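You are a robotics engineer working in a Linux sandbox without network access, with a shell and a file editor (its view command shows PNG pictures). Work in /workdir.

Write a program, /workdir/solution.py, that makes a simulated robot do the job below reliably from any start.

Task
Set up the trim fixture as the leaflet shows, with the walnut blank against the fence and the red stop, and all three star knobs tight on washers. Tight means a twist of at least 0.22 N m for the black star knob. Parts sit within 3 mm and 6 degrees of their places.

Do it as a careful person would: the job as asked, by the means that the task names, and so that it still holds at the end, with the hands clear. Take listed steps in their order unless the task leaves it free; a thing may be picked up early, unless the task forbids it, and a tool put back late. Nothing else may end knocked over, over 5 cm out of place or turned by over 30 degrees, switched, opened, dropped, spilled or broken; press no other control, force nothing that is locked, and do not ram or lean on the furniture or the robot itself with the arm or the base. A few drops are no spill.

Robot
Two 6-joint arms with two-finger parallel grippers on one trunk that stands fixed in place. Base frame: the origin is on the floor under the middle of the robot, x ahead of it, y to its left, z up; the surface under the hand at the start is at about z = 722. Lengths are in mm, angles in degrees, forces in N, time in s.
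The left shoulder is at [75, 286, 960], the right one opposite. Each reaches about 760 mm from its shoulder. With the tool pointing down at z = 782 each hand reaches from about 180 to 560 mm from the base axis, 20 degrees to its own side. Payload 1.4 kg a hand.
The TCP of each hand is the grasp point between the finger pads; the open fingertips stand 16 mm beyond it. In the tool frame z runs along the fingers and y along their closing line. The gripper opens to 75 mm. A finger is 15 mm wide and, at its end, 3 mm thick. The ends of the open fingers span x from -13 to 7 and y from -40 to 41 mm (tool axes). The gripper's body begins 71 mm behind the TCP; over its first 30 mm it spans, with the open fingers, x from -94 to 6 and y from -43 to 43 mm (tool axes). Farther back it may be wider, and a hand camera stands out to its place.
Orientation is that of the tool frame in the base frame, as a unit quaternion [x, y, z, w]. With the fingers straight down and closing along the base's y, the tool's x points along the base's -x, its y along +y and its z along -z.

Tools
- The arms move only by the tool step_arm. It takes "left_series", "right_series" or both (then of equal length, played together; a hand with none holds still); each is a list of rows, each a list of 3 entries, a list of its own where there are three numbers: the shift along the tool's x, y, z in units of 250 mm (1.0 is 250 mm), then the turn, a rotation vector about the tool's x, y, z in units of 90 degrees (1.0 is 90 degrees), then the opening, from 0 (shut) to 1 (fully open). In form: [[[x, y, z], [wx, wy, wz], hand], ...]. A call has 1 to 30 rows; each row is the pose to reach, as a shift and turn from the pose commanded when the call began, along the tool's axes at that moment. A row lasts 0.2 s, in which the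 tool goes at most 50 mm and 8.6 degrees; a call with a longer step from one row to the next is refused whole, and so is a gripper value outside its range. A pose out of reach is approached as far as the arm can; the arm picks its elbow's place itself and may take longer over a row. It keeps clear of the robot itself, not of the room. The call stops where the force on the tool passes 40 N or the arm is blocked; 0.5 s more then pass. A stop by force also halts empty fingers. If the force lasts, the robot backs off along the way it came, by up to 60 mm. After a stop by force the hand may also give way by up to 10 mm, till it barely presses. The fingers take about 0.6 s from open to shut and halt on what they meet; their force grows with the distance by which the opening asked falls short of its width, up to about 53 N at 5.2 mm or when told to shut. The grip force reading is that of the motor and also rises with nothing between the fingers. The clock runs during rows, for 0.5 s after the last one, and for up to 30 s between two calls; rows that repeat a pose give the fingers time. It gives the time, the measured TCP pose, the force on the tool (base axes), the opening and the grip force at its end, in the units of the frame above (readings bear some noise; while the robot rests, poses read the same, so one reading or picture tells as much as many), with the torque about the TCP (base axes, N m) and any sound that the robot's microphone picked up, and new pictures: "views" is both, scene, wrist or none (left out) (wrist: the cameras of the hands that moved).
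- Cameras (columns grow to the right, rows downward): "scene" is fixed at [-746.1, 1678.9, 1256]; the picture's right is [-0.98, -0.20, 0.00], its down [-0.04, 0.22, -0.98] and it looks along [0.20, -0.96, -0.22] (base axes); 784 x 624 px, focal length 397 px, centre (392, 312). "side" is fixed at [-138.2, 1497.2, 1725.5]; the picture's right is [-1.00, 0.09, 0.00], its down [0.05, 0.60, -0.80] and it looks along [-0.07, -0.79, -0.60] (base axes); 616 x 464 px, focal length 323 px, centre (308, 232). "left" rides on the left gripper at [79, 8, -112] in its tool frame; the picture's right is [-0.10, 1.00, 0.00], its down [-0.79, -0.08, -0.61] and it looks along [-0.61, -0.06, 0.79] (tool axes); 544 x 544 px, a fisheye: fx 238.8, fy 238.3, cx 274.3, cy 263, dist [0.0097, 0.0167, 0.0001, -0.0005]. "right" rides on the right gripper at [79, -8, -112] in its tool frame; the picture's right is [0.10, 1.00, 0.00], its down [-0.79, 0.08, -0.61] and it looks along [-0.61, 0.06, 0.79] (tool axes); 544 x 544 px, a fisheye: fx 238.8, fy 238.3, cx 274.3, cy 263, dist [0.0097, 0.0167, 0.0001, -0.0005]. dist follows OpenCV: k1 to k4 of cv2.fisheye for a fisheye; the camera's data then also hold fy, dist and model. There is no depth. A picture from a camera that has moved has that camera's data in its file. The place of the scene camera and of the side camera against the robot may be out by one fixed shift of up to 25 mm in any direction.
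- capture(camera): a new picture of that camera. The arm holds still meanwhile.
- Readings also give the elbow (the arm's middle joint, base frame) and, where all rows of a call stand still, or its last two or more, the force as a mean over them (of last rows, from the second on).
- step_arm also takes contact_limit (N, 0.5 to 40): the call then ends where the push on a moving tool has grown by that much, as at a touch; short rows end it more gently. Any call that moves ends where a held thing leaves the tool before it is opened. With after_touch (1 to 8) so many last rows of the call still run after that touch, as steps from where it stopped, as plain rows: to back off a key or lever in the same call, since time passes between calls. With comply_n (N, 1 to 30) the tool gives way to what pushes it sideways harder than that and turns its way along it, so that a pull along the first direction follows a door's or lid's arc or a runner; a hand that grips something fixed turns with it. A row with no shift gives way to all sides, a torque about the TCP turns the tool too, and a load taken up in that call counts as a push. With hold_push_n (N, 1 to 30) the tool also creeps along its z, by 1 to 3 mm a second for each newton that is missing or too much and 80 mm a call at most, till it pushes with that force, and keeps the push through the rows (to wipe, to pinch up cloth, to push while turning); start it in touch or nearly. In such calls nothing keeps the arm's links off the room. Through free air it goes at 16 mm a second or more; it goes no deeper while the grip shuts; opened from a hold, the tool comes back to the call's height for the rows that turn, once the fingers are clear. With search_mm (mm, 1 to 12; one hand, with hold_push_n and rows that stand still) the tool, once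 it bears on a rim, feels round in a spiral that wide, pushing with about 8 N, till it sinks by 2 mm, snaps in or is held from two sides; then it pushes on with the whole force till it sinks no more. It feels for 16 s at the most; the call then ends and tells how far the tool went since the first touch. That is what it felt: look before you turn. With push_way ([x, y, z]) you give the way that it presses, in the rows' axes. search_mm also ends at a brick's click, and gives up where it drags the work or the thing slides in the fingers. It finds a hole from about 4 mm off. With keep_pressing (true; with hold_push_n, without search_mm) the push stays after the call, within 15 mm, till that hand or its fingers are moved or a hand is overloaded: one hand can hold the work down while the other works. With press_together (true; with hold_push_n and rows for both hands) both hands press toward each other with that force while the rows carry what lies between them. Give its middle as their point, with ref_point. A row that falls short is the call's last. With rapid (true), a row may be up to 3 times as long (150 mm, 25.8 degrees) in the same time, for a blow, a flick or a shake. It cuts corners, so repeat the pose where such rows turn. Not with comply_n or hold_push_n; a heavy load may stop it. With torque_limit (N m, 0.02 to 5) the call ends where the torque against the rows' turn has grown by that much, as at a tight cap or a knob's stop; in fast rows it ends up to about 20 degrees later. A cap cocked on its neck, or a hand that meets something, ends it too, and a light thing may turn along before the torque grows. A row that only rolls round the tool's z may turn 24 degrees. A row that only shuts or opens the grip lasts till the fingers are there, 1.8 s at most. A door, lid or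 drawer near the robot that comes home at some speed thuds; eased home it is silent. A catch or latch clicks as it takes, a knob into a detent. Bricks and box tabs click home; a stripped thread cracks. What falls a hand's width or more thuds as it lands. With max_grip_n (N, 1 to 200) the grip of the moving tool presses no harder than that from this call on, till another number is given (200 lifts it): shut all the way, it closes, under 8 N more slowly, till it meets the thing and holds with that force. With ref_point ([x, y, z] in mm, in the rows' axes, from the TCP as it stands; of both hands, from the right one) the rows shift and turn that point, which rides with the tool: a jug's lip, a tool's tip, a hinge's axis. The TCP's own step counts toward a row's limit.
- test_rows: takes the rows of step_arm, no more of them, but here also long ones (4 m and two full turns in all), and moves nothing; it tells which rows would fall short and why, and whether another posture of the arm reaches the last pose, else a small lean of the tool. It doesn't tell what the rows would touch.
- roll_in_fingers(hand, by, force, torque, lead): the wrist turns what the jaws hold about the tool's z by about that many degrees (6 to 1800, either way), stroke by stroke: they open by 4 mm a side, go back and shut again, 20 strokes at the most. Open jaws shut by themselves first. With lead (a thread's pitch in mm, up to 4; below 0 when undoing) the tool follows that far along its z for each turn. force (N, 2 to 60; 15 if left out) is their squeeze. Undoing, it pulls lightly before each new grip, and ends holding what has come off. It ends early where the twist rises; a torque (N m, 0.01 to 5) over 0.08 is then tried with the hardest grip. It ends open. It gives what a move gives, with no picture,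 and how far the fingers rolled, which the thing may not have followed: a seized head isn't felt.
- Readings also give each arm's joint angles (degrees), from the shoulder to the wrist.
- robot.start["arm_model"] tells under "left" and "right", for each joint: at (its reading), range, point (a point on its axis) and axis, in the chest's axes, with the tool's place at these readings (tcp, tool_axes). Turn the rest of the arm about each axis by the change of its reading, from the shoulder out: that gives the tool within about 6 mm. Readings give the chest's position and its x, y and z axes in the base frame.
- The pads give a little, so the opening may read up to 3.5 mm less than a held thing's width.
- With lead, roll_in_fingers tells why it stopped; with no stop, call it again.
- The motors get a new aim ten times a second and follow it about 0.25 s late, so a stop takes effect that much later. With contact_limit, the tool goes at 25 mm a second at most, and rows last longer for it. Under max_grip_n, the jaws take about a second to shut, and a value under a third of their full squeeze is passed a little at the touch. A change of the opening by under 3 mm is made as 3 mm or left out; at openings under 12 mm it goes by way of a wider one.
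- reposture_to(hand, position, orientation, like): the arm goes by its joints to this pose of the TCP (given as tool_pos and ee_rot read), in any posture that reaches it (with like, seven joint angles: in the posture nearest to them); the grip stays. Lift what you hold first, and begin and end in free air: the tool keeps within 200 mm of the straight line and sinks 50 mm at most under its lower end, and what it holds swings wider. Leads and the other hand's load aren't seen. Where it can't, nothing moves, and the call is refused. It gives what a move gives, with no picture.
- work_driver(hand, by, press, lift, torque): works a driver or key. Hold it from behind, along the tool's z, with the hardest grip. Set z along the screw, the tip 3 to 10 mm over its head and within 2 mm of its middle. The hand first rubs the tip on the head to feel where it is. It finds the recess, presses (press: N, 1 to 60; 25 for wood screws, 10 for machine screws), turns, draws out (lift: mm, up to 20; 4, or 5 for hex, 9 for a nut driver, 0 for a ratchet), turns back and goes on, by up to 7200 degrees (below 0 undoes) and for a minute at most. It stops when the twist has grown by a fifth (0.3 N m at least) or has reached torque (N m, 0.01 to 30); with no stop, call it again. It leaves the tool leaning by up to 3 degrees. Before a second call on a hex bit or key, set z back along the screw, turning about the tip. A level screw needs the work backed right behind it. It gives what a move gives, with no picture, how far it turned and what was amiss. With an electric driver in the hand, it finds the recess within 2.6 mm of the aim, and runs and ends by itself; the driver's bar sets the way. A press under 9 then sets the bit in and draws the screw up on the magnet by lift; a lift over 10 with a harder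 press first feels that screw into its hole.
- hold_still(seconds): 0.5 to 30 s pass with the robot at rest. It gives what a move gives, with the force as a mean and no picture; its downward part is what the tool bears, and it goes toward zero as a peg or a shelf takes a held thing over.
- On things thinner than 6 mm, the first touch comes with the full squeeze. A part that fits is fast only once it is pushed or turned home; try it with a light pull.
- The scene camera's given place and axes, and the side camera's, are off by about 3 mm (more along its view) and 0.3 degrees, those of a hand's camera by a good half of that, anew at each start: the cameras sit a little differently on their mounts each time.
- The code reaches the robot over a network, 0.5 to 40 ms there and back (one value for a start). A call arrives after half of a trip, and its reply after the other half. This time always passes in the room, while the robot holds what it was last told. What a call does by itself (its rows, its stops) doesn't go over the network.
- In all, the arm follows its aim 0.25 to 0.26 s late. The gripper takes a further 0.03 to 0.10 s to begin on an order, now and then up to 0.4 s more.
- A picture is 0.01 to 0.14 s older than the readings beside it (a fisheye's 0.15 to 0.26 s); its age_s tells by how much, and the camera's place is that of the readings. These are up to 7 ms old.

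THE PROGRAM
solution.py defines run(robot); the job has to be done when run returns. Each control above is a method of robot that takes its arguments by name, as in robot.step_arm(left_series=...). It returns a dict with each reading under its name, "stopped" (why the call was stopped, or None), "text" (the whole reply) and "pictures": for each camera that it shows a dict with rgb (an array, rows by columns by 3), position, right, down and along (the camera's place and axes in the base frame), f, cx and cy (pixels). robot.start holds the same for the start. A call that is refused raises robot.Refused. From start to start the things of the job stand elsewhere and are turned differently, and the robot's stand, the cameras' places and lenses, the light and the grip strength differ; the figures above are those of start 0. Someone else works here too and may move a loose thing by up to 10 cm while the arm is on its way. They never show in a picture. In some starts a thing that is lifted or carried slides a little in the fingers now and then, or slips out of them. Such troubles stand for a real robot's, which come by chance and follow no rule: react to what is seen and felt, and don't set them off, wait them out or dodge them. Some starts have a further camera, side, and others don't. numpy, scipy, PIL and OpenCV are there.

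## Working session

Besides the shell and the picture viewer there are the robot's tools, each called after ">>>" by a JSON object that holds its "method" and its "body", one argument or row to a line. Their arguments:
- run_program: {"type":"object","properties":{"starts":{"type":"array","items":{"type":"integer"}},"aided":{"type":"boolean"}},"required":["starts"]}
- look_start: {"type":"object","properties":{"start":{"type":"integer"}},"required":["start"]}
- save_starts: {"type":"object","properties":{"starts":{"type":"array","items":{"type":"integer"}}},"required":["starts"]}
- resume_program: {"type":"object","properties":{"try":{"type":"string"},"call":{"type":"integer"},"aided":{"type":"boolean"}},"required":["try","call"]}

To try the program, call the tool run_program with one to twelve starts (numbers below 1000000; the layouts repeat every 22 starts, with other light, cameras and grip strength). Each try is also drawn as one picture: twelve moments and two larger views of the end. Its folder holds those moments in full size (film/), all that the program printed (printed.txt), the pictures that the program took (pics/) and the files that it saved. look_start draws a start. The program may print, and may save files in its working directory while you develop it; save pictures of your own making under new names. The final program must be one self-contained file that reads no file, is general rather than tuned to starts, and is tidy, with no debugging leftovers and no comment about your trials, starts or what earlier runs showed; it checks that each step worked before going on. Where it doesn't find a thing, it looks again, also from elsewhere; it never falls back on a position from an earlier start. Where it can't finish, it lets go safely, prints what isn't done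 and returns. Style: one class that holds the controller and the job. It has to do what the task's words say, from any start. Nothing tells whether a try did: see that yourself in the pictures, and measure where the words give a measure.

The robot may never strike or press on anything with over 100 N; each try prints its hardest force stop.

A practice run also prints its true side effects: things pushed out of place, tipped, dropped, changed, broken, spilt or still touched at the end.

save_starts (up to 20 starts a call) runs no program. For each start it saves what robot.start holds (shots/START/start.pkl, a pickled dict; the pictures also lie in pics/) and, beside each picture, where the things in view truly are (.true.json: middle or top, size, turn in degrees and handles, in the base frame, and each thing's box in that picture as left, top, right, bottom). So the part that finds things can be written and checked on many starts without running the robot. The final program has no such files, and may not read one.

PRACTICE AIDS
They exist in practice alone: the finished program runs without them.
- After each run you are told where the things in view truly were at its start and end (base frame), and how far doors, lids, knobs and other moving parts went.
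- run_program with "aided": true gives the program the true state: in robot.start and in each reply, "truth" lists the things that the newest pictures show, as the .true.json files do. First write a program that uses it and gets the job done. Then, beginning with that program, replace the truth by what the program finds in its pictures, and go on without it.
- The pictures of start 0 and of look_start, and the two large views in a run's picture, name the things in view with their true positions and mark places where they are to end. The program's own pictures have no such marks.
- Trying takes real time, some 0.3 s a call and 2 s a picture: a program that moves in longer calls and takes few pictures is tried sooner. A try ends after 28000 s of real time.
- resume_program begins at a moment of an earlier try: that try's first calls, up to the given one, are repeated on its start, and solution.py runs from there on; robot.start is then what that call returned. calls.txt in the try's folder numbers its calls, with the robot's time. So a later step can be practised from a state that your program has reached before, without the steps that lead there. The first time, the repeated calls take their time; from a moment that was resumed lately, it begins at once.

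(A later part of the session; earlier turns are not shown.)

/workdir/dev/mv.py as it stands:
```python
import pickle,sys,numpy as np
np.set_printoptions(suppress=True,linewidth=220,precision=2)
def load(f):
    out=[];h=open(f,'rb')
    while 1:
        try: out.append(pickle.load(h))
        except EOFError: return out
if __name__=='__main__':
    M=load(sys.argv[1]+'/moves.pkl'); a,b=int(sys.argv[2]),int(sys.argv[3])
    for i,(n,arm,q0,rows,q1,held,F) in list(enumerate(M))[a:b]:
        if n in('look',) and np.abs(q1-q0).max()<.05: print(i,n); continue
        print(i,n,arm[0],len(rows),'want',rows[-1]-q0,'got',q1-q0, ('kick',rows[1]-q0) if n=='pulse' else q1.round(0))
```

```bash
cd /workdir; cat src/65_knob.py src/70_job.py src/90_run.py; cat build.py; cat dev/e6.py; cat dev/lg.sh dev/ed.py
```

```text
    # Knobs

    def swing(self, arm, tool, axis, start, end, speed):
        poses = swung(tool, axis, np.linspace(start * Z, end * Z, 2 + int(abs(end - start) / 12))[1:])
        joints, room = self.inverse(arm, poses)
        self.follow(arm, (joints[room >= 0] if room.max() >= 0 else [arm.joints], speed))

    def start_thread(self, arm, seat):
        """Gives the knob that has just dropped over its stud a first turn before the hand leaves it."""
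        knob = arm.held
        tool = self.tool_for(arm, frame((*seat[:2, 3], knob.pose[2, 3] - 1), seat[:3, :3]))
        self.swing(arm, tool, seat[:3, 3], 0, -60, 30)
        self.let_go(arm, 8)
        knob.pose = raised(seat, FITS['knob'][1])

    def way_to_screw(self, knob):
        """The arm, the grip on the knob's flats and the widest swing with which it can be turned."""
        grips = self.grips('knob')
        tools = frame(knob.pose[:3, 3]) @ grips.poses
        usable = (grips.widths < 37) & (tools[:, 2, 2] < -0.75) & (tools[:, 1, 1] > 0)
        ways = []
        for sweep in (120, 60):
            angles = np.arange(-30, 151, 15)[:, None] - np.linspace(0, sweep, 5)
            paths = swung(tools[usable, None, None], knob.pose[:3, 3], angles[..., None] * Z).reshape(-1, 5, 4, 4)
            way = self.easiest(paths, 54, np.repeat(grips.costs[usable], len(angles)) + 3 * (sweep < 120), [knob])
            if way:
                way.sweep = sweep
                ways.append(way)
        if not ways:
            raise Mishap('neither hand can turn the knob')
        return min(ways, key=lambda way: way.cost)

    def screw_down(self, knob, seat):
        """Turns a knob stroke by stroke, in small steps near its seat, until its twist shows it tight."""
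        way = self.way_to_screw(knob)
        arm, axis = way.arm, seat[:3, 3]
        grip = frame(-knob.pose[2, 3] * Z) @ way.path[0]
        facing = np.degrees(np.arctan2(-grip[0, 1], grip[1, 1]))
        self.note('screw', arm.name, way.sweep, way.cost, facing, np.degrees(np.arccos(-grip[2, 2])))
        arm.opening = 54.0
        self.go_over(arm, way.path[0], 30)
        angle, unseen, stalled = None, np.inf, 0
        for _ in range(60):
            if unseen > 3 or knob.pose[2, 3] < seat[2, 3] + 1.6:
                expected = knob.pose[2, 3]
                self.see_knob(knob, seat, self.look(arm))
                stalled += unseen < 5 and knob.pose[2, 3] > expected + 0.8
                unseen = 0
            tool = raised(grip, knob.pose[2, 3])
            start = (np.degrees(np.arctan2(knob.pose[1, 0], knob.pose[0, 0])) - facing + 52) % 60 - 52
            if angle is None:
                self.reach_down(arm, swung(tool, axis, start * Z), 1.5)
            else:
                self.swing(arm, tool, axis, angle, start, 50)
                self.settle(arm, swung(tool, axis, start * Z), 2, 2)
            self.grip(arm, 0, 30)
            if not 31 < arm.width < 42:
                raise Mishap('the jaws missed the knob')
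            careful = stalled or knob.pose[2, 3] < seat[2, 3] + 1.1
            steps = np.linspace(start, -way.sweep, 2 + int((start + way.sweep) / (11 if careful else 125)))
            for before, angle in zip(steps, steps[1:]):
                self.swing(arm, tool, axis, before, angle, 40)
                twist = self.reply[arm.name + '_torque'][2]
                if twist > TIGHT:
                    break
            self.note('stroke', start, angle, knob.pose[2, 3], arm.width, twist, arm.force)
            self.grip(arm, 54)
            knob.pose = raised(swung(knob.pose, axis, (angle - start) * Z), (angle - start) / 360 * PITCH)
            unseen += 1
            if twist > TIGHT and careful:
                self.rise(arm, 45)
                return arm
            if twist > TIGHT:
                unseen, stalled = np.inf, stalled + 1
            if stalled > 3:
                break
        raise Mishap('the knob does not come tight')

    def see_knob(self, knob, seat, view):
        """Measures how high a knob stands on its stud and how it is turned."""
        start, fits = knob.pose, []
        for angle in (0, -20, 20):
            knob.pose = swung(start, seat[:3, 3], angle * Z)
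            fit = self.refine(knob, [view], self.pose_doubt(knob, 0.3, 1.2, 0.3, 6))
            fits.append((self.likeness(knob, [view], fit), knob.pose))
        likeness, pose = max(fits, key=lambda pair: pair[0])
        self.note('knob', likeness, between(start, pose))
        knob.pose = frame((*seat[:2, 3], pose[2, 3]), turn(np.degrees(np.arctan2(pose[1, 0], pose[0, 0])) * Z))

    # The job

    def survey(self):
        """Finds the board, lets both arms learn their errors from it, and finds the parts."""
        for arm in self.arms:
            arm.stand, arm.hidden, arm.doubt = frame(), np.zeros(36), HIDDEN_ERROR.copy()
        board = self.find_board([self.snap(arm) for arm in self.arms])
        for arm in self.arms:
            arm.stand = np.linalg.inv(board)
        views = []
        for arm in self.arms:
            for x, y, distance, lean, swing in ((0, 100, 400, 30, 0), (0, 280, 300, 20, 25), (0, 280, 260, 30, -35),
                                                (40, 0, 260, 30, 20), (-40, 120, 230, 0, -45)):
                views.append(self.look_at(arm, (x, y * arm.side, BOARD_TOP), distance, lean, swing * arm.side))
        views = [view for view in views if view and view.located]
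        if any(sum(view.arm is arm for view in views) < 3 for arm in self.arms):
            raise Mishap('the board was not found')
        self.parts = []
        for kind, count in COUNTS.items():
            self.parts += self.find(kind, views, count)
        self.note('survey', [(part.kind[:2], round(part.likeness, 2)) for part in self.parts])

    def take(self, part, goal, resting_places=(), direct=True):
        """Picks a part up for its next carry, after drawing it within easy reach if need be."""
        for drags in range(5):
            move = self.plan(part, goal, resting_places, direct)
            self.note('PLAN', part.kind, *((move.arm.name, move.cost, move.strain, move.station) if move else ()))
            if move and move.strain < 5 + 2 * drags:
                break
            way = self.way_to_drag(part) if drags < 4 and part.kind not in ('pin', 'washer') else None
            if not way:
                break
            self.note('DRAG', way.arm.name, way.cost, way.path[0][:3, 3], way.path[-1][:3, 3], way.path[0][:3, 2])
            self.press(part, way)
            part = self.fetch(part.kind, part.pose)
        if not move:
            part.tries += 1
            raise Mishap(f'neither hand can take the {part.kind}')
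        self.pick(part, move)
        return move

    def make_handy(self, kind):
        """Brings a part to the front if the fence, once set, would keep the hands from it."""
        goal = raised(SEATS[kind][0], FITS[kind][1])
        part = self.fetch(kind, goal)
        self.fixed.append(self.new_thing('fence', SEATS['fence'][0]))
        move = self.plan(part, goal)
        self.fixed.pop()
        if not move or move.strain > 4:
            move = self.take(part, goal, direct=False)
            self.set_aside(move.arm, move.end)

    def fit(self, kind, seat):
        """Brings a part of this kind to its seat, by way of resting places if need be."""
        hardest = FITS[kind][0 if kind in LEANS else 1]
        goal = BESIDE_FENCE @ seat if kind == 'blank' else raised(seat, hardest)
        holes = [hole for hole in PIN_SEATS if kind == 'pin' and hole is not seat
                 and all(np.linalg.norm((part.pose - hole)[:2, 3]) > 20 for part in self.parts)]
        near = goal
        for _ in range(6):
            move = self.take(self.fetch(kind, near), goal, holes)
            arm, part, near, holes = move.arm, move.arm.held, move.end, ()
            if move.station == 1:
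                break
            self.set_aside(arm, move.end)
            part.tries = 0
        else:
            raise Mishap(f'the {kind} does not come within reach of its seat')
        seat = frame(seat[:3, 3], move.end[:3, :3].round(9 if kind in ROUND else 0))
        if kind == 'blank':
            self.put_down(arm, move.end)
            self.push_to_stop(part)
            arm = self.squeeze_to_fence(part)
        else:
            self.enter(arm, raised(move.end, -hardest))
            if kind == 'knob':
                self.start_thread(arm, seat)
                seat = part.pose
            else:
                self.let_go(arm)
            self.rise(arm, 45)
        self.check_seat(part, seat, [self.look(arm)])
        part.placed = True
        return part

    def misfit(self, part, seat, views):
        """How far the pictures show a part off its seat, in mm or like degrees; infinite if it isn't there."""
        fits = []
        for height in np.arange(0, FITS[part.kind][0] + 1, 4):
            part.pose = raised(seat, height)
            slack = 2.5 if part.kind == 'blank' else 0.6
            fit = self.refine(part, views, self.pose_doubt(part, slack, 1.6, 1.5, 2 + 10 * (part.kind == 'knob')))
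            fits.append((self.likeness(part, views, fit) * (1 if height else 1.15), part.pose))
        likeness, part.pose = max(fits, key=lambda pair: pair[0])
        error = between(seat, part.pose)
        self.note('SEAT', part.kind, likeness, error)
        if likeness < LEAST_LIKENESS[part.kind]:
            return np.inf
        return max(np.linalg.norm(error[:3]), np.abs(error[3:5 if part.kind in ROUND else 6]).max() / 2)

    def check_seat(self, part, seat, views):
        """Makes sure that a part is home, and presses it down if it has stuck on the way."""
        if self.misfit(part, seat, views) < 2:
            return
        for force in (8, 16, None):
            misfit = self.misfit(part, seat, self.close_views(seat[:3, 3]))
            if misfit < 2.6:
                return
            stuck = misfit < np.inf and part.pose[2, 3] > seat[2, 3] + 1.5 and part.kind not in ROUND[1:]
            way = self.way_to_press(part, 0 * Z, lambda spots: -spots[:, 2]) if stuck and force else None
            if not way:
                break
            self.press(part, way, force)
        raise Mishap(f'the {part.kind} is not on its seat')

    def tighten(self, knob, seat):
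        arm = self.screw_down(knob, seat)
        self.check_seat(knob, frame(seat[:3, 3], knob.pose[:3, :3]), [self.look(arm)])

    def recover(self):
        """Puts back what a hand still holds after a mishap, takes the hands up and renews their aims."""
        for arm in self.arms:
            if arm.held and arm.width > arm.held_width - 5:
                self.rise(arm, 35)
                self.set_aside(arm, arm.origin)
            if arm.held or arm.opening == 0:
                self.let_go(arm)
            if self.tool(arm)[2, 3] < 70:
                self.rise(arm, 45)
            self.take_aim(arm, arm.joints)

    def attempt(self, step, *arguments):
        """Does a step, and after a mishap does it again."""
        for _ in range(7):
            try:
                self.recover()
                return step(*arguments)
            except (Mishap, self.robot.Refused, ValueError) as mishap:
                print(f'Trying again, since {mishap}.')
                self.note('MISHAP', mishap)
        raise Mishap('it went wrong too often')

    def work(self):
        steps = [(kind, seat) for kind in SEATS for seat in SEATS[kind]]
        try:
            self.attempt(self.survey)
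            self.attempt(self.make_handy, 'stop')
            while steps:
                kind, seat = steps[0]
                self.mark('%d' % (12 - len(steps)))
                part = self.attempt(self.fit, kind, seat)
                if kind == 'knob':
                    self.attempt(self.tighten, part, seat)
                steps.pop(0)
            print('The trim fixture is set up.')
        except Mishap as mishap:
            print(f'Gave up, since {mishap}. Not done: {", ".join(kind for kind, _ in steps)}.')
        for arm in self.arms:
            try:
                self.attempt(self.park, arm)
            except Mishap:
                print(f'The {arm.name} hand could not be taken clear.')

    def mark(self, name):
        pass



def run(robot):
    TrimFixture(robot).work()
import glob,sys
s=''.join(open(f).read() for f in sorted(glob.glob('/workdir/src/*.py')))
open('/workdir/dev/sol.py','w').write(s)
if len(sys.argv)>1 and sys.argv[1]!='final':
    s+="\n\nimport sys as _sys; _sys.path.insert(0,'/workdir/dev')\n"+open('/workdir/dev/harness.py').read()+open('/workdir/dev/%s.py'%sys.argv[1]).read()
if len(sys.argv)>1: open('/workdir/solution.py','w').write(s)
compile(s,'solution.py','exec')
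def run(robot):
    c=Dev(robot)
    try: c.work()
    except Exception: c.note(traceback.format_exc()); print(traceback.format_exc()[-200:])
    c.note('END t=%.0f real=%.0f cpu=%.0f'%(c.reply['time'],time.time()-c.t0,time.process_time()))
#!/bin/bash
# lg.sh run from to width : compact log
awk -v a=${2:-0} -v b=${3:-99999} '$1+0>=a && $1+0<=b' /workdir/runs/$1/log.txt | grep -v " view \| refine \|File\|^    \| sunk " | awk '/ line /{n++; last=$0; next} {if(n){print last; n=0} print}' | sed "s/  */ /g; s/\[ /[/g; s/np.float64//g; s/'TRUE', //; s/\.0,/,/g; s/\.0\]/]/g; s/, {})/)/" | cut -c1-${4:-130}
import glob
def sub(a,b,n=1):
    """replace a by b in whichever src file holds it; only warns"""
    fs=[f for f in sorted(glob.glob('/workdir/src/*.py')) if a in open(f).read()]
    if len(fs)!=1 or (n==1 and open(fs[0]).read().count(a)!=1): print('!! SUB FAILED',len(fs),repr(a[:70])); return
    s=open(fs[0]).read(); open(fs[0],'w').write(s.replace(a,b))
def meth(name,text):
    """replace a whole method (text includes its def line); empty text deletes it"""
    import re
    for f in sorted(glob.glob('/workdir/src/*.py')):
        s=open(f).read(); m=re.search(r'(    @staticmethod\n)?    def %s\(.*?\n(?=    def |    @static|    # [A-Z]|\Z)'%name,s,re.S)
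        if m: open(f,'w').write(s[:m.start()]+(text.strip('\n')+'\n\n' if text else '')+s[m.end():]); return
    print('!! METH FAILED',name)
```

```bash
cd /workdir; cat dev/harness.py; cat dev/t30.py dev/t33.py dev/t37.py; ls runs | tail -30
```

```text
import pickle, time, json, glob, os, traceback
np.set_printoptions(suppress=True,linewidth=220,precision=1)
NAMES={'brass dowel pin':'pin','beech fence bar':'fence','red stop block':'stop','walnut edging blank':'blank','yellow featherboard':'featherboard','thick steel washer':'washer','black star knob':'knob'}
class Proxy:
    def __init__(s,r): s._r=r; s.n=0; s.start=r.start; s.Refused=r.Refused; s.truth={}
    def __getattr__(s,k):
        f=getattr(s._r,k)
        def g(**kw):
            s.n+=1; r=f(**kw)
            if isinstance(r,dict) and r.get('truth'): s.truth=r['truth']
            return r
        return g
def _y0(st): return {5:40,13:40,7:90,15:90,9:190,19:190,6:240,17:240}.get(st%22,140)
class Dev(TrimFixture):
    def __init__(s,robot,ckpt=None):
        s.st=int(os.path.basename(os.getcwd()).split('start')[1].split('_')[0]) if 'start' in os.getcwd() else -1
        s.f=open('log.txt','w',buffering=1); s.vf=open('views.pkl','wb'); s.mf=open('moves.pkl','wb'); s.t0=time.time(); s.nv=0
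        if ckpt:
            d=pickle.load(open(ckpt,'rb')); s.__dict__.update(d['state']); s.robot=Proxy(robot); s.robot.n=d['n']; s.reply=robot.start; s.hand_clouds={}
            for t in s.fixed+s.parts: t.shape=SHAPES[t.kind]
        else: super().__init__(Proxy(robot))
    def note(s,*w):
        if w[0]=='MISHAP' and not isinstance(w[1],Mishap): print(traceback.format_exc(),file=s.f)
        print('%d'%s.robot.n,*[np.round(x,2) if isinstance(x,(float,np.floating)) else x for x in w],file=s.f)
    def mark(s,name):
        st={k:v for k,v in s.__dict__.items() if k not in('robot','f','vf','mf','reply','hand_clouds','t0','nv')}
        pickle.dump(dict(state=st,n=s.robot.n),open('ck_%s.pkl'%name,'wb')); s.note('== CKPT',name,'t=%.0f real=%.0f cpu=%.0f'%(s.reply['time'],time.time()-s.t0,time.process_time()))
    def locate(s,view):
        before=view.pose; fit=super().locate(view); view.n=s.nv; s.nv+=1
        s.note('  view',view.n,view.arm.name[0],'%d/%d'%(fit.merit,fit.count) if fit else None,between(before,view.pose))
        a=view.arm
        pickle.dump(dict(n=view.n,call=s.robot.n,arm=a.name,png=cv2.imencode('.png',s.reply['pictures'][a.name]['rgb'])[1],pose=view.pose,before=before,tool=s.tool(a),joints=a.joints,width=a.width,free=np.packbits(view.free),lens=view.lens,focal=view.focal,centre=view.centre,parts=[(t.kind,(view.pose@a.grasp if a.held is t else t.pose),t.placed,a.held is t) for t in s.parts],truth=s.robot.truth),s.vf); s.vf.flush()
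        return fit
    def refine(s,part,views,doubt):
        before=part.pose; fit=super().refine(part,views,doubt)
        s.note('  refine',part.kind,'%d/%d'%(fit.merit,fit.count) if fit else None,between(before,part.pose),'at',part.pose[:3,3]); return fit
    def play(s,arm,rows,**o):
        q0=arm.joints; super().play(arm,rows,**o)
        pickle.dump((_sys._getframe(1).f_code.co_name,arm.name,q0,np.array(rows),arm.joints,arm.held.kind if arm.held else None,arm.force),s.mf); s.mf.flush()
    def true_parts(s):
        th={}
        for f in glob.glob(f'/workdir/shots/{s.st%22}/pics/*.true.json'):
            for t in json.load(open(f))['things']:
                if t['name'] in NAMES: th[(t['name'],tuple(t['centre']))]=t
        s.parts=[s.new_thing(NAMES[t['name']],frame(np.array(t['centre'])-(545,_y0(s.st),722)+(0,0,.5*('washer' in t['name'])),turn(t['yaw']*Z)@turn((t['tilt'] if t['tilt']>20 else 0)*X))) for t in th.values()]
    def told(s,tag=''):
        a=[a for a in s.arms if a.held]
        s.note(tag,*[(x.held.pose[:3,3],between(frame(),x.held.pose)[3:].round(1).tolist() if 0 else x.held.pose[:3,2]*57.3,'F',x.force,'w',x.width) for x in a],[l for l in s.reply['text'].split('\n') if 'sound' in l or 'hear' in l])
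def tk(c,near,kind='knob'):
    """truth nearest to a place (world)"""
    T=c.robot.truth
    if not T: return None
    L=T if isinstance(T,list) else [t for v in T.values() for t in (v['things'] if isinstance(v,dict) else v)]
    L=[t for t in L if NAMES.get(t['name'])==kind]
    if not L: return None
    o=np.array([545,_y0(c.st),722]); t=min(L,key=lambda t:np.linalg.norm(t['centre']-o-near))
    return 'TRUE',(t['centre']-o).tolist(),t['yaw'],t['tilt'],{k:v for k,v in t.items() if k not in('name','centre','size','yaw','tilt','box','foot_top_z')}
def sounds(c): return [l for l in c.reply['text'].split('\n') if 'sound' in l or 'hear' in l or 'click' in l or 'crack' in l]

def _misfit(s,part,seat,views):
    r=TrimFixture.misfit(s,part,seat,views); s.note('   seat-truth',len(views),part.pose[:3,3],tk(s,seat[:3,3],part.kind)); return r
Dev.misfit=_misfit
def _confirm(s,part,view):
    try: TrimFixture.confirm(s,part,view)
    finally: s.note('   hover-truth',part.pose[:3,3],tk(s,part.pose[:3,3],part.kind))
Dev.confirm=_confirm
from t25 import *
import sys
def dd(c,w): return 'none' if not w else '%s c%.1f sh%s tilt%d roll%d'%(w.arm.name[0],w.cost,(w.path[-1]-w.path[0])[:2,3].round().astype(int).tolist(),np.degrees(np.arccos(-w.path[0][2,2])),np.degrees(np.arcsin(w.path[0][2,1])))
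def take(c,p,goal,direct):
    o=[]
    for drags in range(5):
        t0=time.time(); m=c.plan(p,goal,(),direct); o.append(desc(c,m)+(' s%.1f'%m.strain if m else '')+' %.0fs'%(time.time()-t0))
        if m and m.strain<5+2*drags: break
        t0=time.time(); w=c.way_to_drag(p) if drags<4 else None; o.append('DRAG '+dd(c,w)+' %.0fs'%(time.time()-t0))
        if not w: break
        p.pose=frame((w.path[-1]-w.path[0])[:3,3])@p.pose
    return ' > '.join(o)
for st in map(int,sys.argv[1:]):
    c=world(st); g=lambda k:[t for t in c.parts if t.kind==k][0]; s=g('stop'); goal=raised(SEAT['stop'],2)
    c.fixed.append(c.new_thing('fence',SEATS['fence'][0])); m=c.plan(s,goal); c.fixed.pop()
    print(st,'stop', 'ok '+desc(c,m) if m and m.strain<=4 else take(c,s,goal,False))
    for k in ('pin','fence','stop','blank'): put(c,k)
    print('   fb',take(c,g('featherboard'),raised(SEAT['featherboard'],19),True),flush=True)
from off import *
import sys
class U(pickle.Unpickler):
    def find_class(s,m,n):
        return super().find_class(m,n)
def ck(run,n):
    c=start(0); d=pickle.load(open(f'/workdir/runs/{run}/ck_{n}.pkl','rb')); c.__dict__.update(d['state'])
    for t in c.fixed+c.parts: t.shape=SHAPES[t.kind]
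    return c
if __name__=='__main__':
  for f in sorted(glob.glob('/workdir/runs/02[12]*/ck_2.pkl')):
    run=f.split('/')[-2]; c=ck(run,2); st=int(run.split('start')[1])
    L=[l.split() for l in open(f'/workdir/runs/{run}/log.txt') if 'PLAN fence' in l][0]
    print(run,st%22,*[(c.base(a)+(545,y0(st),722))[:2].round() for a in c.arms],'yaw %.1f'%np.degrees(np.arctan2(c.stand(c.arms[0])[1,0],c.stand(c.arms[0])[0,0])),c.arms[0].hidden[OFFSET],L[3:])
  a=c.arms[0]; print(a.limits); a.hidden*=0
  for j4 in (13,20,24,28,32,38,45,55):
    q=np.array([0,60,j4,60,90,0.]); 
    P=c.forward(a,np.array([[0,j2,j4,60,90,0] for j2 in np.arange(40,100,.5)])).points[:,4]; i=np.abs(P[:,2]-722-235).argmin(); print(j4,(P[i]-a.points[0]).round(),end=' ')
from t33 import *
for f in sorted(glob.glob('/workdir/runs/02[12]*/ck_2.pkl')):
    run=f.split('/')[-2]; c=ck(run,2); p=[t for t in c.parts if t.kind=='fence'][0]; seat=SEATS['fence'][0]
    if abs(p.pose[2,2])<.5: p.pose=p.pose@frame(rotation=turn(90*X))
    goal=raised(seat,38); t0=time.time(); m=c.plan(p,goal)
    if not m: print(run,'NONE',p.pose[2,:3]); continue
    a=m.arm; e=raised(m.end,22)
    q,room=c.inverse(a,np.array([e,m.end])@m.grip)
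    print(run,int(run[-3:])%22,a.name,'c%.1f s%.1f st%d'%(m.cost,m.strain,m.station),'grip',carry(m.grip,(-2,0,3))[0].round(),'pitch',np.degrees(np.arccos(-(e@m.grip)[2,2])).round(),'lean',np.degrees(np.hypot(*m.end[:2,2])).round(),'J4',np.where(room>=0,q[:,2],0).round(),m.end[:3,3],'%.0fs'%(time.time()-t0))
021_start224
021_start229
021_start232
021_start237
021_start240
022_start242
022_start243
022_start244
022_start245
022_start247
022_start250
022_start251
022_start253
022_start254
022_start256
022_start259
022_start260
023_start259
024_start269
024_start270
024_start271
024_start272
024_start274
024_start277
024_start278
024_start279
024_start280
024_start281
024_start283
024_start285
```

```bash
cd /workdir; for r in runs/024*; do echo "== $r"; grep -n "MISHAP" $r/log.txt | cut -c1-200; tail -1 $r/log.txt; done
```

```text
== runs/024_start269
839:258 MISHAP the left arm was stopped: stopped in row 8 (left hand): the held thing left the tool; the commanded pose is now the measured one
1045 END t=2175 real=2724 cpu=142
== runs/024_start270
1025 END t=2123 real=2729 cpu=115
== runs/024_start271
605:159 MISHAP the pin is no longer where it was
627:169 MISHAP the pin is no longer where it was
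649:179 MISHAP the pin is no longer where it was
671:189 MISHAP the pin is no longer where it was
693:199 MISHAP the pin is no longer where it was
715:209 MISHAP the pin is no longer where it was
737:219 MISHAP the pin is no longer where it was
228 END t=425 real=540 cpu=61
== runs/024_start272
1078 END t=2219 real=2929 cpu=110
== runs/024_start274
937:295 MISHAP the left arm was stopped: stopped in row 9 (left hand): the held thing left the tool; the commanded pose is now the measured one
1058 END t=2203 real=2797 cpu=129
== runs/024_start277
1114 END t=2251 real=2975 cpu=105
== runs/024_start278
599:145 MISHAP the jaws missed the fence
651:166 MISHAP the jaws missed the fence
717:185 MISHAP the jaws missed the fence
783:204 MISHAP the jaws missed the fence
849:223 MISHAP the jaws missed the fence
901:242 MISHAP the jaws missed the fence
967:261 MISHAP the jaws missed the fence
272 END t=562 real=638 cpu=77
== runs/024_start279
1036 END t=2109 real=2581 cpu=94
== runs/024_start280
1012 END t=2033 real=2581 cpu=96
== runs/024_start281
654:180 MISHAP the stop is no longer where it was
1112 END t=2260 real=3016 cpu=107
== runs/024_start283
793:272 MISHAP the featherboard is no longer where it was
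860:296 MISHAP the featherboard is no longer where it was
1123 END t=2278 real=3002 cpu=122
== runs/024_start285
1037 END t=2116 real=2697 cpu=113
```

```bash
cd /workdir; dev/lg.sh 024_start269 235 275 200; echo; dev/lg.sh 024_start274 270 310 200; echo; dev/lg.sh 024_start283 255 325 200; echo; dev/lg.sh 024_start281 165 200 200
```

```text
238 entered [0.2 0.5 -32.2 0.1 -0.1 -0. ] [-1.1 -1.1 -0.3]
241 SEAT stop 0.79 [-0.2 0.6 0.4 -0.1 -0.7 -0. ]
241 seat-truth 1 [-38.6 -111.6 37.3] ([-38, -111, 37], -90, 0)
241 == CKPT 4 t=472 real=620 cpu=59
250 fetch blank [-0.3 265.2 25. ] [((0.51), [-0, 265.1, 22.7])]
250 PLAN blank left 6.38 0.63 1
252 hover blank 0.5
252 hover-truth [-0.3 265.3 22.5] ([0, 265, 22], 0, 0)
254 gripped 11.1 [0.8 0.5 0.4 0.1 0.1 0.1]
258 MISHAP the left arm was stopped: stopped in row 8 (left hand): the held thing left the tool; the commanded pose is now the measured one
267 fetch blank [-0.7 263.6 25. ] [((0.52), [-0.5, 264.4, 22.8])]
267 PLAN blank left 6.35 0.63 1
269 hover blank 0.44
269 hover-truth [-1.1 264.6 22.7] ([-1, 264, 22], -1, 0)
275 gripped 11.1 [1. -0.3 -0.1 -0.5 0.1 -0. ]

270 pushed [-22.1 133.5 37.4] 133.34 [-17.5 130.2 38.6] 129.8
275 squeezed 41.7
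278 SEAT blank 0.63 [-0.5 0.4 -0.2 -0.5 -0. 0. ]
278 seat-truth 1 [-8.8 20.2 38.7] ([-9, 20, 39], -90, 0)
278 == CKPT 5 t=565 real=717 cpu=76
286 fetch featherboard [-38.2 372.3 25. ] [((0.44), [-38.6, 371.9, 19.7])]
286 PLAN featherboard left 4.21 0.62 1
288 hover featherboard 0.5
288 hover-truth [-39. 372.1 19.5] ([-38, 372, 20], -47, 0)
291 gripped 58.3 [-0.3 -0.1 -0.3 -0.3 -0. 0.4]
295 MISHAP the left arm was stopped: stopped in row 9 (left hand): the held thing left the tool; the commanded pose is now the measured one
304 fetch featherboard [-39.2 371.8 25. ] [((0.45), [-37.9, 372.4, 19.8])]
304 PLAN featherboard left 4.21 0.62 1
306 hover featherboard 0.49
306 hover-truth [-37.9 372.6 19.6] ([-38, 372, 20], -47, 0)
310 gripped 58.3 [0.5 0.5 1. 0.1 0.1 0.3]

258 fetch featherboard [33.1 408.8 25. ] []
262 fetch featherboard [90. 440. 12.] []
266 fetch featherboard [-80. 440. 12.] []
270 fetch featherboard [90. 220. 12.] [((0.34), [34.1, 413.1, 7.9])]
270 PLAN featherboard
270 DRAG left 3.07 [22. 412.3 31.7] [-75. 452.4 31.7] [0.5 0.2 -0.8]
272 hover featherboard 0.12
272 hover-truth [34.9 411.1 7.8] ([33, 409, 18], 172, 15)
272 MISHAP the featherboard is no longer where it was
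282 fetch featherboard [34.9 411.1 25. ] []
286 fetch featherboard [90. 440. 12.] []
290 fetch featherboard [-80. 440. 12.] []
294 fetch featherboard [90. 220. 12.] [((0.32), [34.4, 412.8, 7.8])]
294 PLAN featherboard
294 DRAG left 3.07 [22.2 412.1 31.5] [-74.8 452.3 31.5] [0.5 0.2 -0.8]
296 hover featherboard 0.11
296 hover-truth [33.2 411.3 7.8] ([33, 409, 18], 172, 15)
296 MISHAP the featherboard is no longer where it was
306 fetch featherboard [33.2 411.3 25. ] []
310 fetch featherboard [90. 440. 12.] []
314 fetch featherboard [-80. 440. 12.] []
318 fetch featherboard [90. 220. 12.] [((0.32), [30.7, 414.1, 7])]
318 PLAN featherboard
318 DRAG left 3.04 [19.2 412.8 30.4] [-77.9 453. 30.4] [0.4 0.4 -0.8]
320 hover featherboard 0.15
320 hover-truth [32.2 412.9 7.1] ([33, 409, 18], 172, 15)

171 put [2.2 3.6 0.7 0.7 -0.3 0.3] [0.1 0.4 1.7]
178 fetch stop [-247.8 -236.4 25. ] [((0.63), [-249.8, -237.8, 8.4])]
178 PLAN stop left 3.16 0.1 1
180 hover stop 0.0
180 hover-truth [-250. -237.7 8.3] ([-244, -182, 8], -178, 0)
180 MISHAP the stop is no longer where it was
189 fetch stop [-250. -237.7 25. ] [((0.62), [-244.1, -182, 8.6])]
189 PLAN stop left 3.18 0.11 1
191 hover stop 0.72
191 hover-truth [-244.3 -181.8 8.7] ([-244, -182, 8], -178, 0)
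195 gripped 42.9 [-0.2 0.7 -0.2 0.1 0.3 0.1]
197 lean 0.0 2
```

```bash
cd /workdir; cat dev/off.py dev/t25.py | head -80; cat dev/lv.py; cat dev/t3[4-6].py | head -60; ls dev
```

```text
from sol import *
import pickle,json,glob,time
from vis import save
np.set_printoptions(suppress=True,linewidth=200,precision=1)
NAMES={'brass dowel pin':'pin','beech fence bar':'fence','red stop block':'stop','walnut edging blank':'blank','yellow featherboard':'featherboard','thick steel washer':'washer','black star knob':'knob'}
def y0(st): return {5:40,13:40,7:90,15:90,9:190,19:190,6:240,17:240}.get(st%22,140)
def truths(st):
    th={}
    for f in glob.glob(f'/workdir/shots/{st%22}/pics/*.true.json'):
        for t in json.load(open(f))['things']:
            if t['name'] in NAMES: th[(t['name'],tuple(t['centre']))]=t
    return [Record(kind=NAMES[t['name']],shape=SHAPES[NAMES[t['name']]],tilt=t['tilt'],placed=False,pose=frame(np.array(t['centre'])-(545,y0(st),722),turn(t['yaw']*Z))) for t in th.values()]
def overlay(c,view,things,s=2,mask=True):
    im=cv2.resize(view.image.clip(0,255).astype(np.uint8),None,fx=s,fy=s,interpolation=cv2.INTER_CUBIC)
    eye=view.pose[:3,3]
    for t in things:
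        P,W,k=c.edges(t,eye); ok=np.ones(len(P),bool)
        for o in things: ok&=~c.hidden_by(o,eye,P,-0.3)
        for p in (c.project(view,P[ok])+.5)*s-.5:
            if np.abs(p).max()<1e4: cv2.circle(im,tuple(np.round(p*16).astype(int)),8,(255,0,255),-1,cv2.LINE_AA,4)
    if mask:
        cs,_=cv2.findContours(cv2.resize(view.free.astype(np.uint8),None,fx=s,fy=s),cv2.RETR_LIST,cv2.CHAIN_APPROX_NONE); cv2.drawContours(im,cs,-1,(0,255,0),1)
    return im
def start(st): return TrimFixture(Record(start=pickle.load(open(f'/workdir/shots/{st}/start.pkl','rb'))))
def crop(c,v,at,size,px=250,things=(),allthings=()):
    eye=v.pose[:3,3]; at=np.array(at,float); z=at-eye; D=np.linalg.norm(z); z/=D; x=unit(np.cross(z,Z)); y=np.cross(z,x)
    a=(np.arange(px)-px/2+.5)/px*size
    uv=c.project(v,at+a[None,:,None]*x+a[:,None,None]*y).astype(np.float32)
    im=cv2.remap(v.image.astype(np.float32),uv,None,cv2.INTER_LANCZOS4).clip(0,255).astype(np.uint8)
    for t in things:
        P,W,k=c.edges(t,eye); ok=np.ones(len(P),bool)
        for o in list(things)+list(allthings): ok&=~c.hidden_by(o,eye,P,-0.3)
        d=P[ok]-eye; d=d/(d@z)[:,None]*D
        for p in np.c_[d@x,d@y]/size*px+px/2-.5:
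            if np.abs(p).max()<1e4: cv2.circle(im,tuple(np.round(p*16).astype(int)),12,(255,0,255) if t.kind!='stop' else (0,255,255),-1,cv2.LINE_AA,4)
    cv2.putText(im,'%d el%d'%(D,np.degrees(np.arcsin(-z[2]))),(3,12),0,0.42,(0,0,255))
    return im
def allviews():
    V=pickle.load(open('/workdir/dev/views.pkl','rb'))
    for st,v in V: v.image=v.image.astype(np.float32)
    return V
from off import *
def world(st):
    c=start(st)
    for a in c.arms: a.stand=frame((-545,-y0(st),-722))
    c.parts=truths(st)
    for t in c.parts:
        if t.tilt>20: t.pose=t.pose@frame(rotation=turn(t.tilt*X))
    return c
def desc(c,m):
    if not m: return 'NONE'
    return '%s c%.1f st%d tilt %d/%d w%d'%(m.arm.name[0],m.cost,m.station,np.degrees(np.arccos(-(m.start@m.grip)[2,2])),np.degrees(np.arccos(-(m.end@m.grip)[2,2])),m.width)
SEAT=dict(fence=frame((12.7,0,PLATE_TOP+15),turn(90*Z)),stop=frame((-38.4,-112.2,PLATE_TOP+8),turn(-90*Z)),blank=frame((-19,20.3,PLATE_TOP+10),turn(90*Z)),featherboard=frame((-44.8,35.15,PLATE_TOP+8),turn(-90*Z)))
def put(c,k):
    if k=='pin':
        for t,h in zip([t for t in c.parts if t.kind=='pin'],PIN_HOLES): t.pose=frame((*h,42)); t.placed=True
    else:
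        t=[t for t in c.parts if t.kind==k][0]; t.pose=SEAT[k]; t.placed=True
if __name__=='__main__':
  for st in map(int,sys.argv[1:]) if (sys:=__import__('sys')) else 0:
    c=world(st); g=lambda k:[t for t in c.parts if t.kind==k][0]
    s=g('stop'); d=[np.linalg.norm((carry(c.stand(a),a.points[0])-s.pose[:3,3])[:2]) for a in c.arms]
    a=desc(c,c.plan(s,raised(SEAT['stop'],2))); put(c,'pin'); put(c,'fence')
    b=desc(c,c.plan(s,raised(SEAT['stop'],2))); put(c,'stop'); put(c,'blank')
    print(st,'d %d %d'%tuple(d),'early',a,'| late',b,'| feather',desc(c,c.plan(g('featherboard'),raised(SEAT['featherboard'],19))),flush=True)
from off import *
from mv import load
import sys
def getviews(run):
    out={}
    for d in load(run+'/views.pkl'):
        im=cv2.imdecode(d['png'],1)
        v=Record(**d); v.raw=im; v.image=cv2.GaussianBlur(im.astype(np.float32),(0,0),0.6); v.free=np.unpackbits(d['free'])[:im.shape[0]*im.shape[1]].reshape(im.shape[:2])>0; v.tints={}
        out[v.n]=v
    return out
def things_of(v): return [Record(kind=k,shape=SHAPES[k],pose=p,placed=pl,held=h) for k,p,pl,h in v.parts]
def grid(ims,cols):
    while len(ims)%cols: ims.append(ims[0]*0)
    return np.vstack([np.hstack(ims[i:i+cols]) for i in range(0,len(ims),cols)])
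if __name__=='__main__':
    # lv.py run views... [size=..] [at=x,y,z] [ov=0/1]
    o=dict(a.split('=') for a in sys.argv[2:] if '=' in a); ns=[int(a) for a in sys.argv[2:] if '=' not in a]
    V=getviews('/workdir/runs/'+sys.argv[1]); c=start(0); ims=[]
    for n in ns:
        v=V[n if n>=0 else max(V)+1+n]; T=things_of(v); held=[t for t in T if t.held]
        if 'size' in o:
            at=eval(o['at']) if 'at' in o else (held[0].pose[:3,3] if held else v.tool[:3,3])
            for ov in ([0,1] if o.get('ov','2')=='2' else [int(o['ov'])]):
                im=crop(c,v,at,float(o['size']),int(o.get('px',300)),(T+c.fixed)*ov)
                cv2.putText(im,'#%d'%v.n,(3,26),0,0.42,(255,0,0)); ims.append(im)
        else:
            im=overlay(c,v,(T+c.fixed)*int(o.get('ov',1)),int(o.get('s',1))); cv2.putText(im,'#%d'%v.n,(3,16),0,0.5,(255,0,0)); ims.append(im)
    save(ims,min(len(ims),int(o.get('cols',4 if 'size' in o else 2))))
from t33 import *
for run in sys.argv[1:]:
    c=ck(run,2); p=[t for t in c.parts if t.kind=='fence'][0]; g=c.grips('fence'); gr=[c.relief(m,[p]) for m in(2,6)]
    eq=frame(rotation=EQUAL_TURNS['fence']); print(run,[(t.kind[:2],t.pose[:2,3].round().tolist()) for t in c.parts if t.kind in('stop','blank','featherboard')])
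    pitch=np.degrees(np.arctan2(g.poses[:,0,2],-g.poses[:,2,2])).round(); x=carry(g.poses,(-2,0,3))[:,0].round(); side=np.sign(g.poses[:,1,1])
    for name,poses in (('pick',p.pose@eq),('place',raised(SEATS['fence'][0],2)@eq),('place3',nudge(raised(SEATS['fence'][0],2)@eq,(0,0,0,0,-3,0)))):
        s=c.station(poses,g,gr,0,6 if name=='pick' else 3,.3 if name=='pick' else 1)
        for xx in (-60,-30,0,30,60):
            m=(x==xx)&(side>0)&(np.abs(pitch)<=45); print('  ',name,xx,' '.join('%4.1f'%v if v<99 else '   .' for v in s.cost[0][m][np.argsort(pitch[m])]))
from off import *
from mv import load
import re
c=start(0)
for f in sorted(glob.glob('/workdir/runs/02[12]*/log.txt')):
    run=f.split('/')[-2]; L=open(f).read().split('\n'); M=[m for m in load(f.replace('log.txt','moves.pkl')) if m[0]=='press' and len(m[3])>6]
    k=0; out=[]
    num=lambda s:[float(x) for x in re.findall(r'-?\d+\.?\d*',s)]
    H=[]
    for i,l in enumerate(L):
        if ' pressed ' in l:
            m=M[k]; k+=1
            prev=[x for x in L[:i] if ' DRAG ' in x or ' SEAT ' in x][-1]
            if ' SEAT ' in prev: continue
            hov=[x for x in L[:i] if ' hover ' in x][-1].split()[2]; h=num([x for x in L[:i] if 'hover-truth' in x][-1].split('truth')[1])[:3]
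            nx=next((x for x in L[i:] if ' fetch ' in x and 'float' in x),None)
            p=num(nx.split('float64')[1])[1:4] if nx else [0,0,0]
            d=num(prev.split('[',1)[1]); a=[a for a in c.arms if a.name==m[1]][0]; T=c.forward(a,m[2]).pose
            want=np.array(d[3:6])-d[:3]; got=np.array(p)-h
            out.append(f"{run} {hov} lean {np.degrees(np.arccos(-T[2,2])):.0f} ytilt {np.degrees(np.arcsin(T[2,1])):.0f} want {np.linalg.norm(want):.0f} got {got@unit(want):.0f}")
    print(*out[:3],sep='\n') if out else 0
from off import *
from mv import load
np.set_printoptions(precision=2)
c=start(0); R=[]; F=[]
for f in sorted(glob.glob('/workdir/runs/02[12]*/moves.pkl')):
    st=int(f.split('start')[1].split('/')[0])
    for n,arm,q0,rows,q1,held,Fo in load(f):
        a=c.arms[arm=='right']
        if n=='pulse' and len(rows)==4 and q0[2]>40:
            R.append(np.r_[st,arm=='right',c.bending(a,q0)[1],rows[1]-q0,rows[-1]-q0,q1-q0,q0])
        if n=='follow' and q1[2]>40 and not held: F.append(np.r_[c.bending(a,q1)[1],rows[-1]-q0,q1-rows[-1]])
R=np.array(R); F=np.array(F); print(len(R))
for j in (1,2,3):
    L,K,S,G=(np.abs(R[:,2+j]),R[:,8+j],R[:,14+j],R[:,20+j]); u=np.abs(K)>.3
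    edges=np.percentile(L[u],[0,3,8,20,40,60,80,100])
    print('joint',j)
    for lo,hi in zip(edges,edges[1:]):
        o=[]
        for sg in(1,-1):
            m=u&(L>=lo)&(L<=hi)&(np.sign(K)==sg)
            if m.sum()>3: o.append('n%d kick %.2f want %.2f gone %.2f+-%.2f k-g %.2f'%(m.sum(),np.abs(K[m]).mean(),np.abs(S[m]).mean(),(G[m]*sg).mean(),G[m].std(),((K-G)[m]*sg).mean()))
        m=(np.abs(F[:,j])>=lo)&(np.abs(F[:,j])<=hi)&(np.abs(F[:,6+j])>2); ov=F[m,12+j]*np.sign(F[m,6+j])
        print(' load %.2f-%.2f'%(lo,hi),*o,'| follow overshoot %.2f+-%.2f'%(ov.mean(),ov.std()))
G.pkl
__pycache__
ba.py
ba2.py
cal0.pkl
cal5.pkl
col.pkl
e1.py
e2.py
e3.py
e5.py
e6.py
e7.py
ed.py
edges.py
ex.py
harness.py
hb.py
k1.py
k2.py
kin.py
lg.sh
lv.py
mv.py
mv2.py
off.py
om.py
plot.py
se.py
sol.py
st.py
startviews.pkl
sv.py
t1.py
t10.py
t11.py
t12.py
t13.py
t14.py
t15.py
t16.py
t17.py
t18.py
t19.py
t2.py
t20.py
t21.py
t22.py
t23.py
t24.py
t25.py
t26.py
t27.py
t28.py
t29.py
t3.py
t30.py
t31.py
t32.py
t33.py
t34.py
t35.py
t36.py
t37.py
t4.py
t5.py
t6.py
t7.py
t8.py
t9.py
th.py
tr.py
tr2.py
tv.py
views.pkl
vis.py
```

```bash
cd /workdir; awk '$1>=250 && $1<=272' runs/024_start283/log.txt | grep -v refine | cut -c1-120; cd dev; export OMP_NUM_THREADS=1 OPENBLAS_NUM_THREADS=1; n=$(awk '$1>=255 && $1<=272 && $2=="view"{print $3}' ../runs/024_start283/log.txt | tr '\n' ' '); echo $n; set -- $n; python3 lv.py 024_start283 $n size=220 at=33,409,18 px=250 ov=0 cols=5
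```

```text
250   view 67 l 153/245 [-0.4  0.2 -0.2  0.  -0.2  0.1]
250 SEAT blank 0.67 [-0.4  1.2  0.6 -0.7 -0.   0.1]
250    seat-truth 1 [-8.7 21.  39.5] ('TRUE', [-9.0, 21.0, 39.0], 90.0, 0, {})
250 == CKPT 5 t=483 real=643 cpu=55
256   view 68 l 47/125 [-0.2  0.5  0.2 -0.2  0.1  0.1]
258   view 69 l 36/79 [ 0.2 -0.3  0.1 -0.1 -0.1 -0.1]
258 fetch featherboard [ 33.1 408.8  25. ] []
260   view 70 l 26/90 [ 0.2  0.1  0.1 -0.  -0.1 -0.1]
262   view 71 l 23/58 [0. 0. 0. 0. 0. 0.]
262 fetch featherboard [ 90. 440.  12.] []
264   view 72 l 65/127 [ 0.5  0.2  0.1 -0.2 -0.1  0. ]
266   view 73 l 36/82 [ 0.5 -0.5 -0.3 -0.1 -0.1 -0.1]
266 fetch featherboard [-80. 440.  12.] []
268   view 74 l 100/159 [ 0.3 -0.5 -0.  -0.  -0.  -0.2]
270   view 75 l 86/148 [-0.1  0.8 -0.2  0.   0.   0. ]
270 fetch featherboard [ 90. 220.  12.] [(np.float64(0.34), [34.1, 413.1, 7.9])]
270 PLAN featherboard
270 DRAG left 3.07 [ 22.  412.3  31.7] [-75.  452.4  31.7] [ 0.5  0.2 -0.8]
272   view 76 l 27/67 [-0.   0.3  0.   0.   0.  -0. ]
272 hover featherboard 0.12
272    hover-truth [ 34.9 411.1   7.8] ('TRUE', [33.0, 409.0, 18.0], 172.0, 15, {})
272 MISHAP the featherboard is no longer where it was
68 69 70 71 72 73 74 75 76
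```

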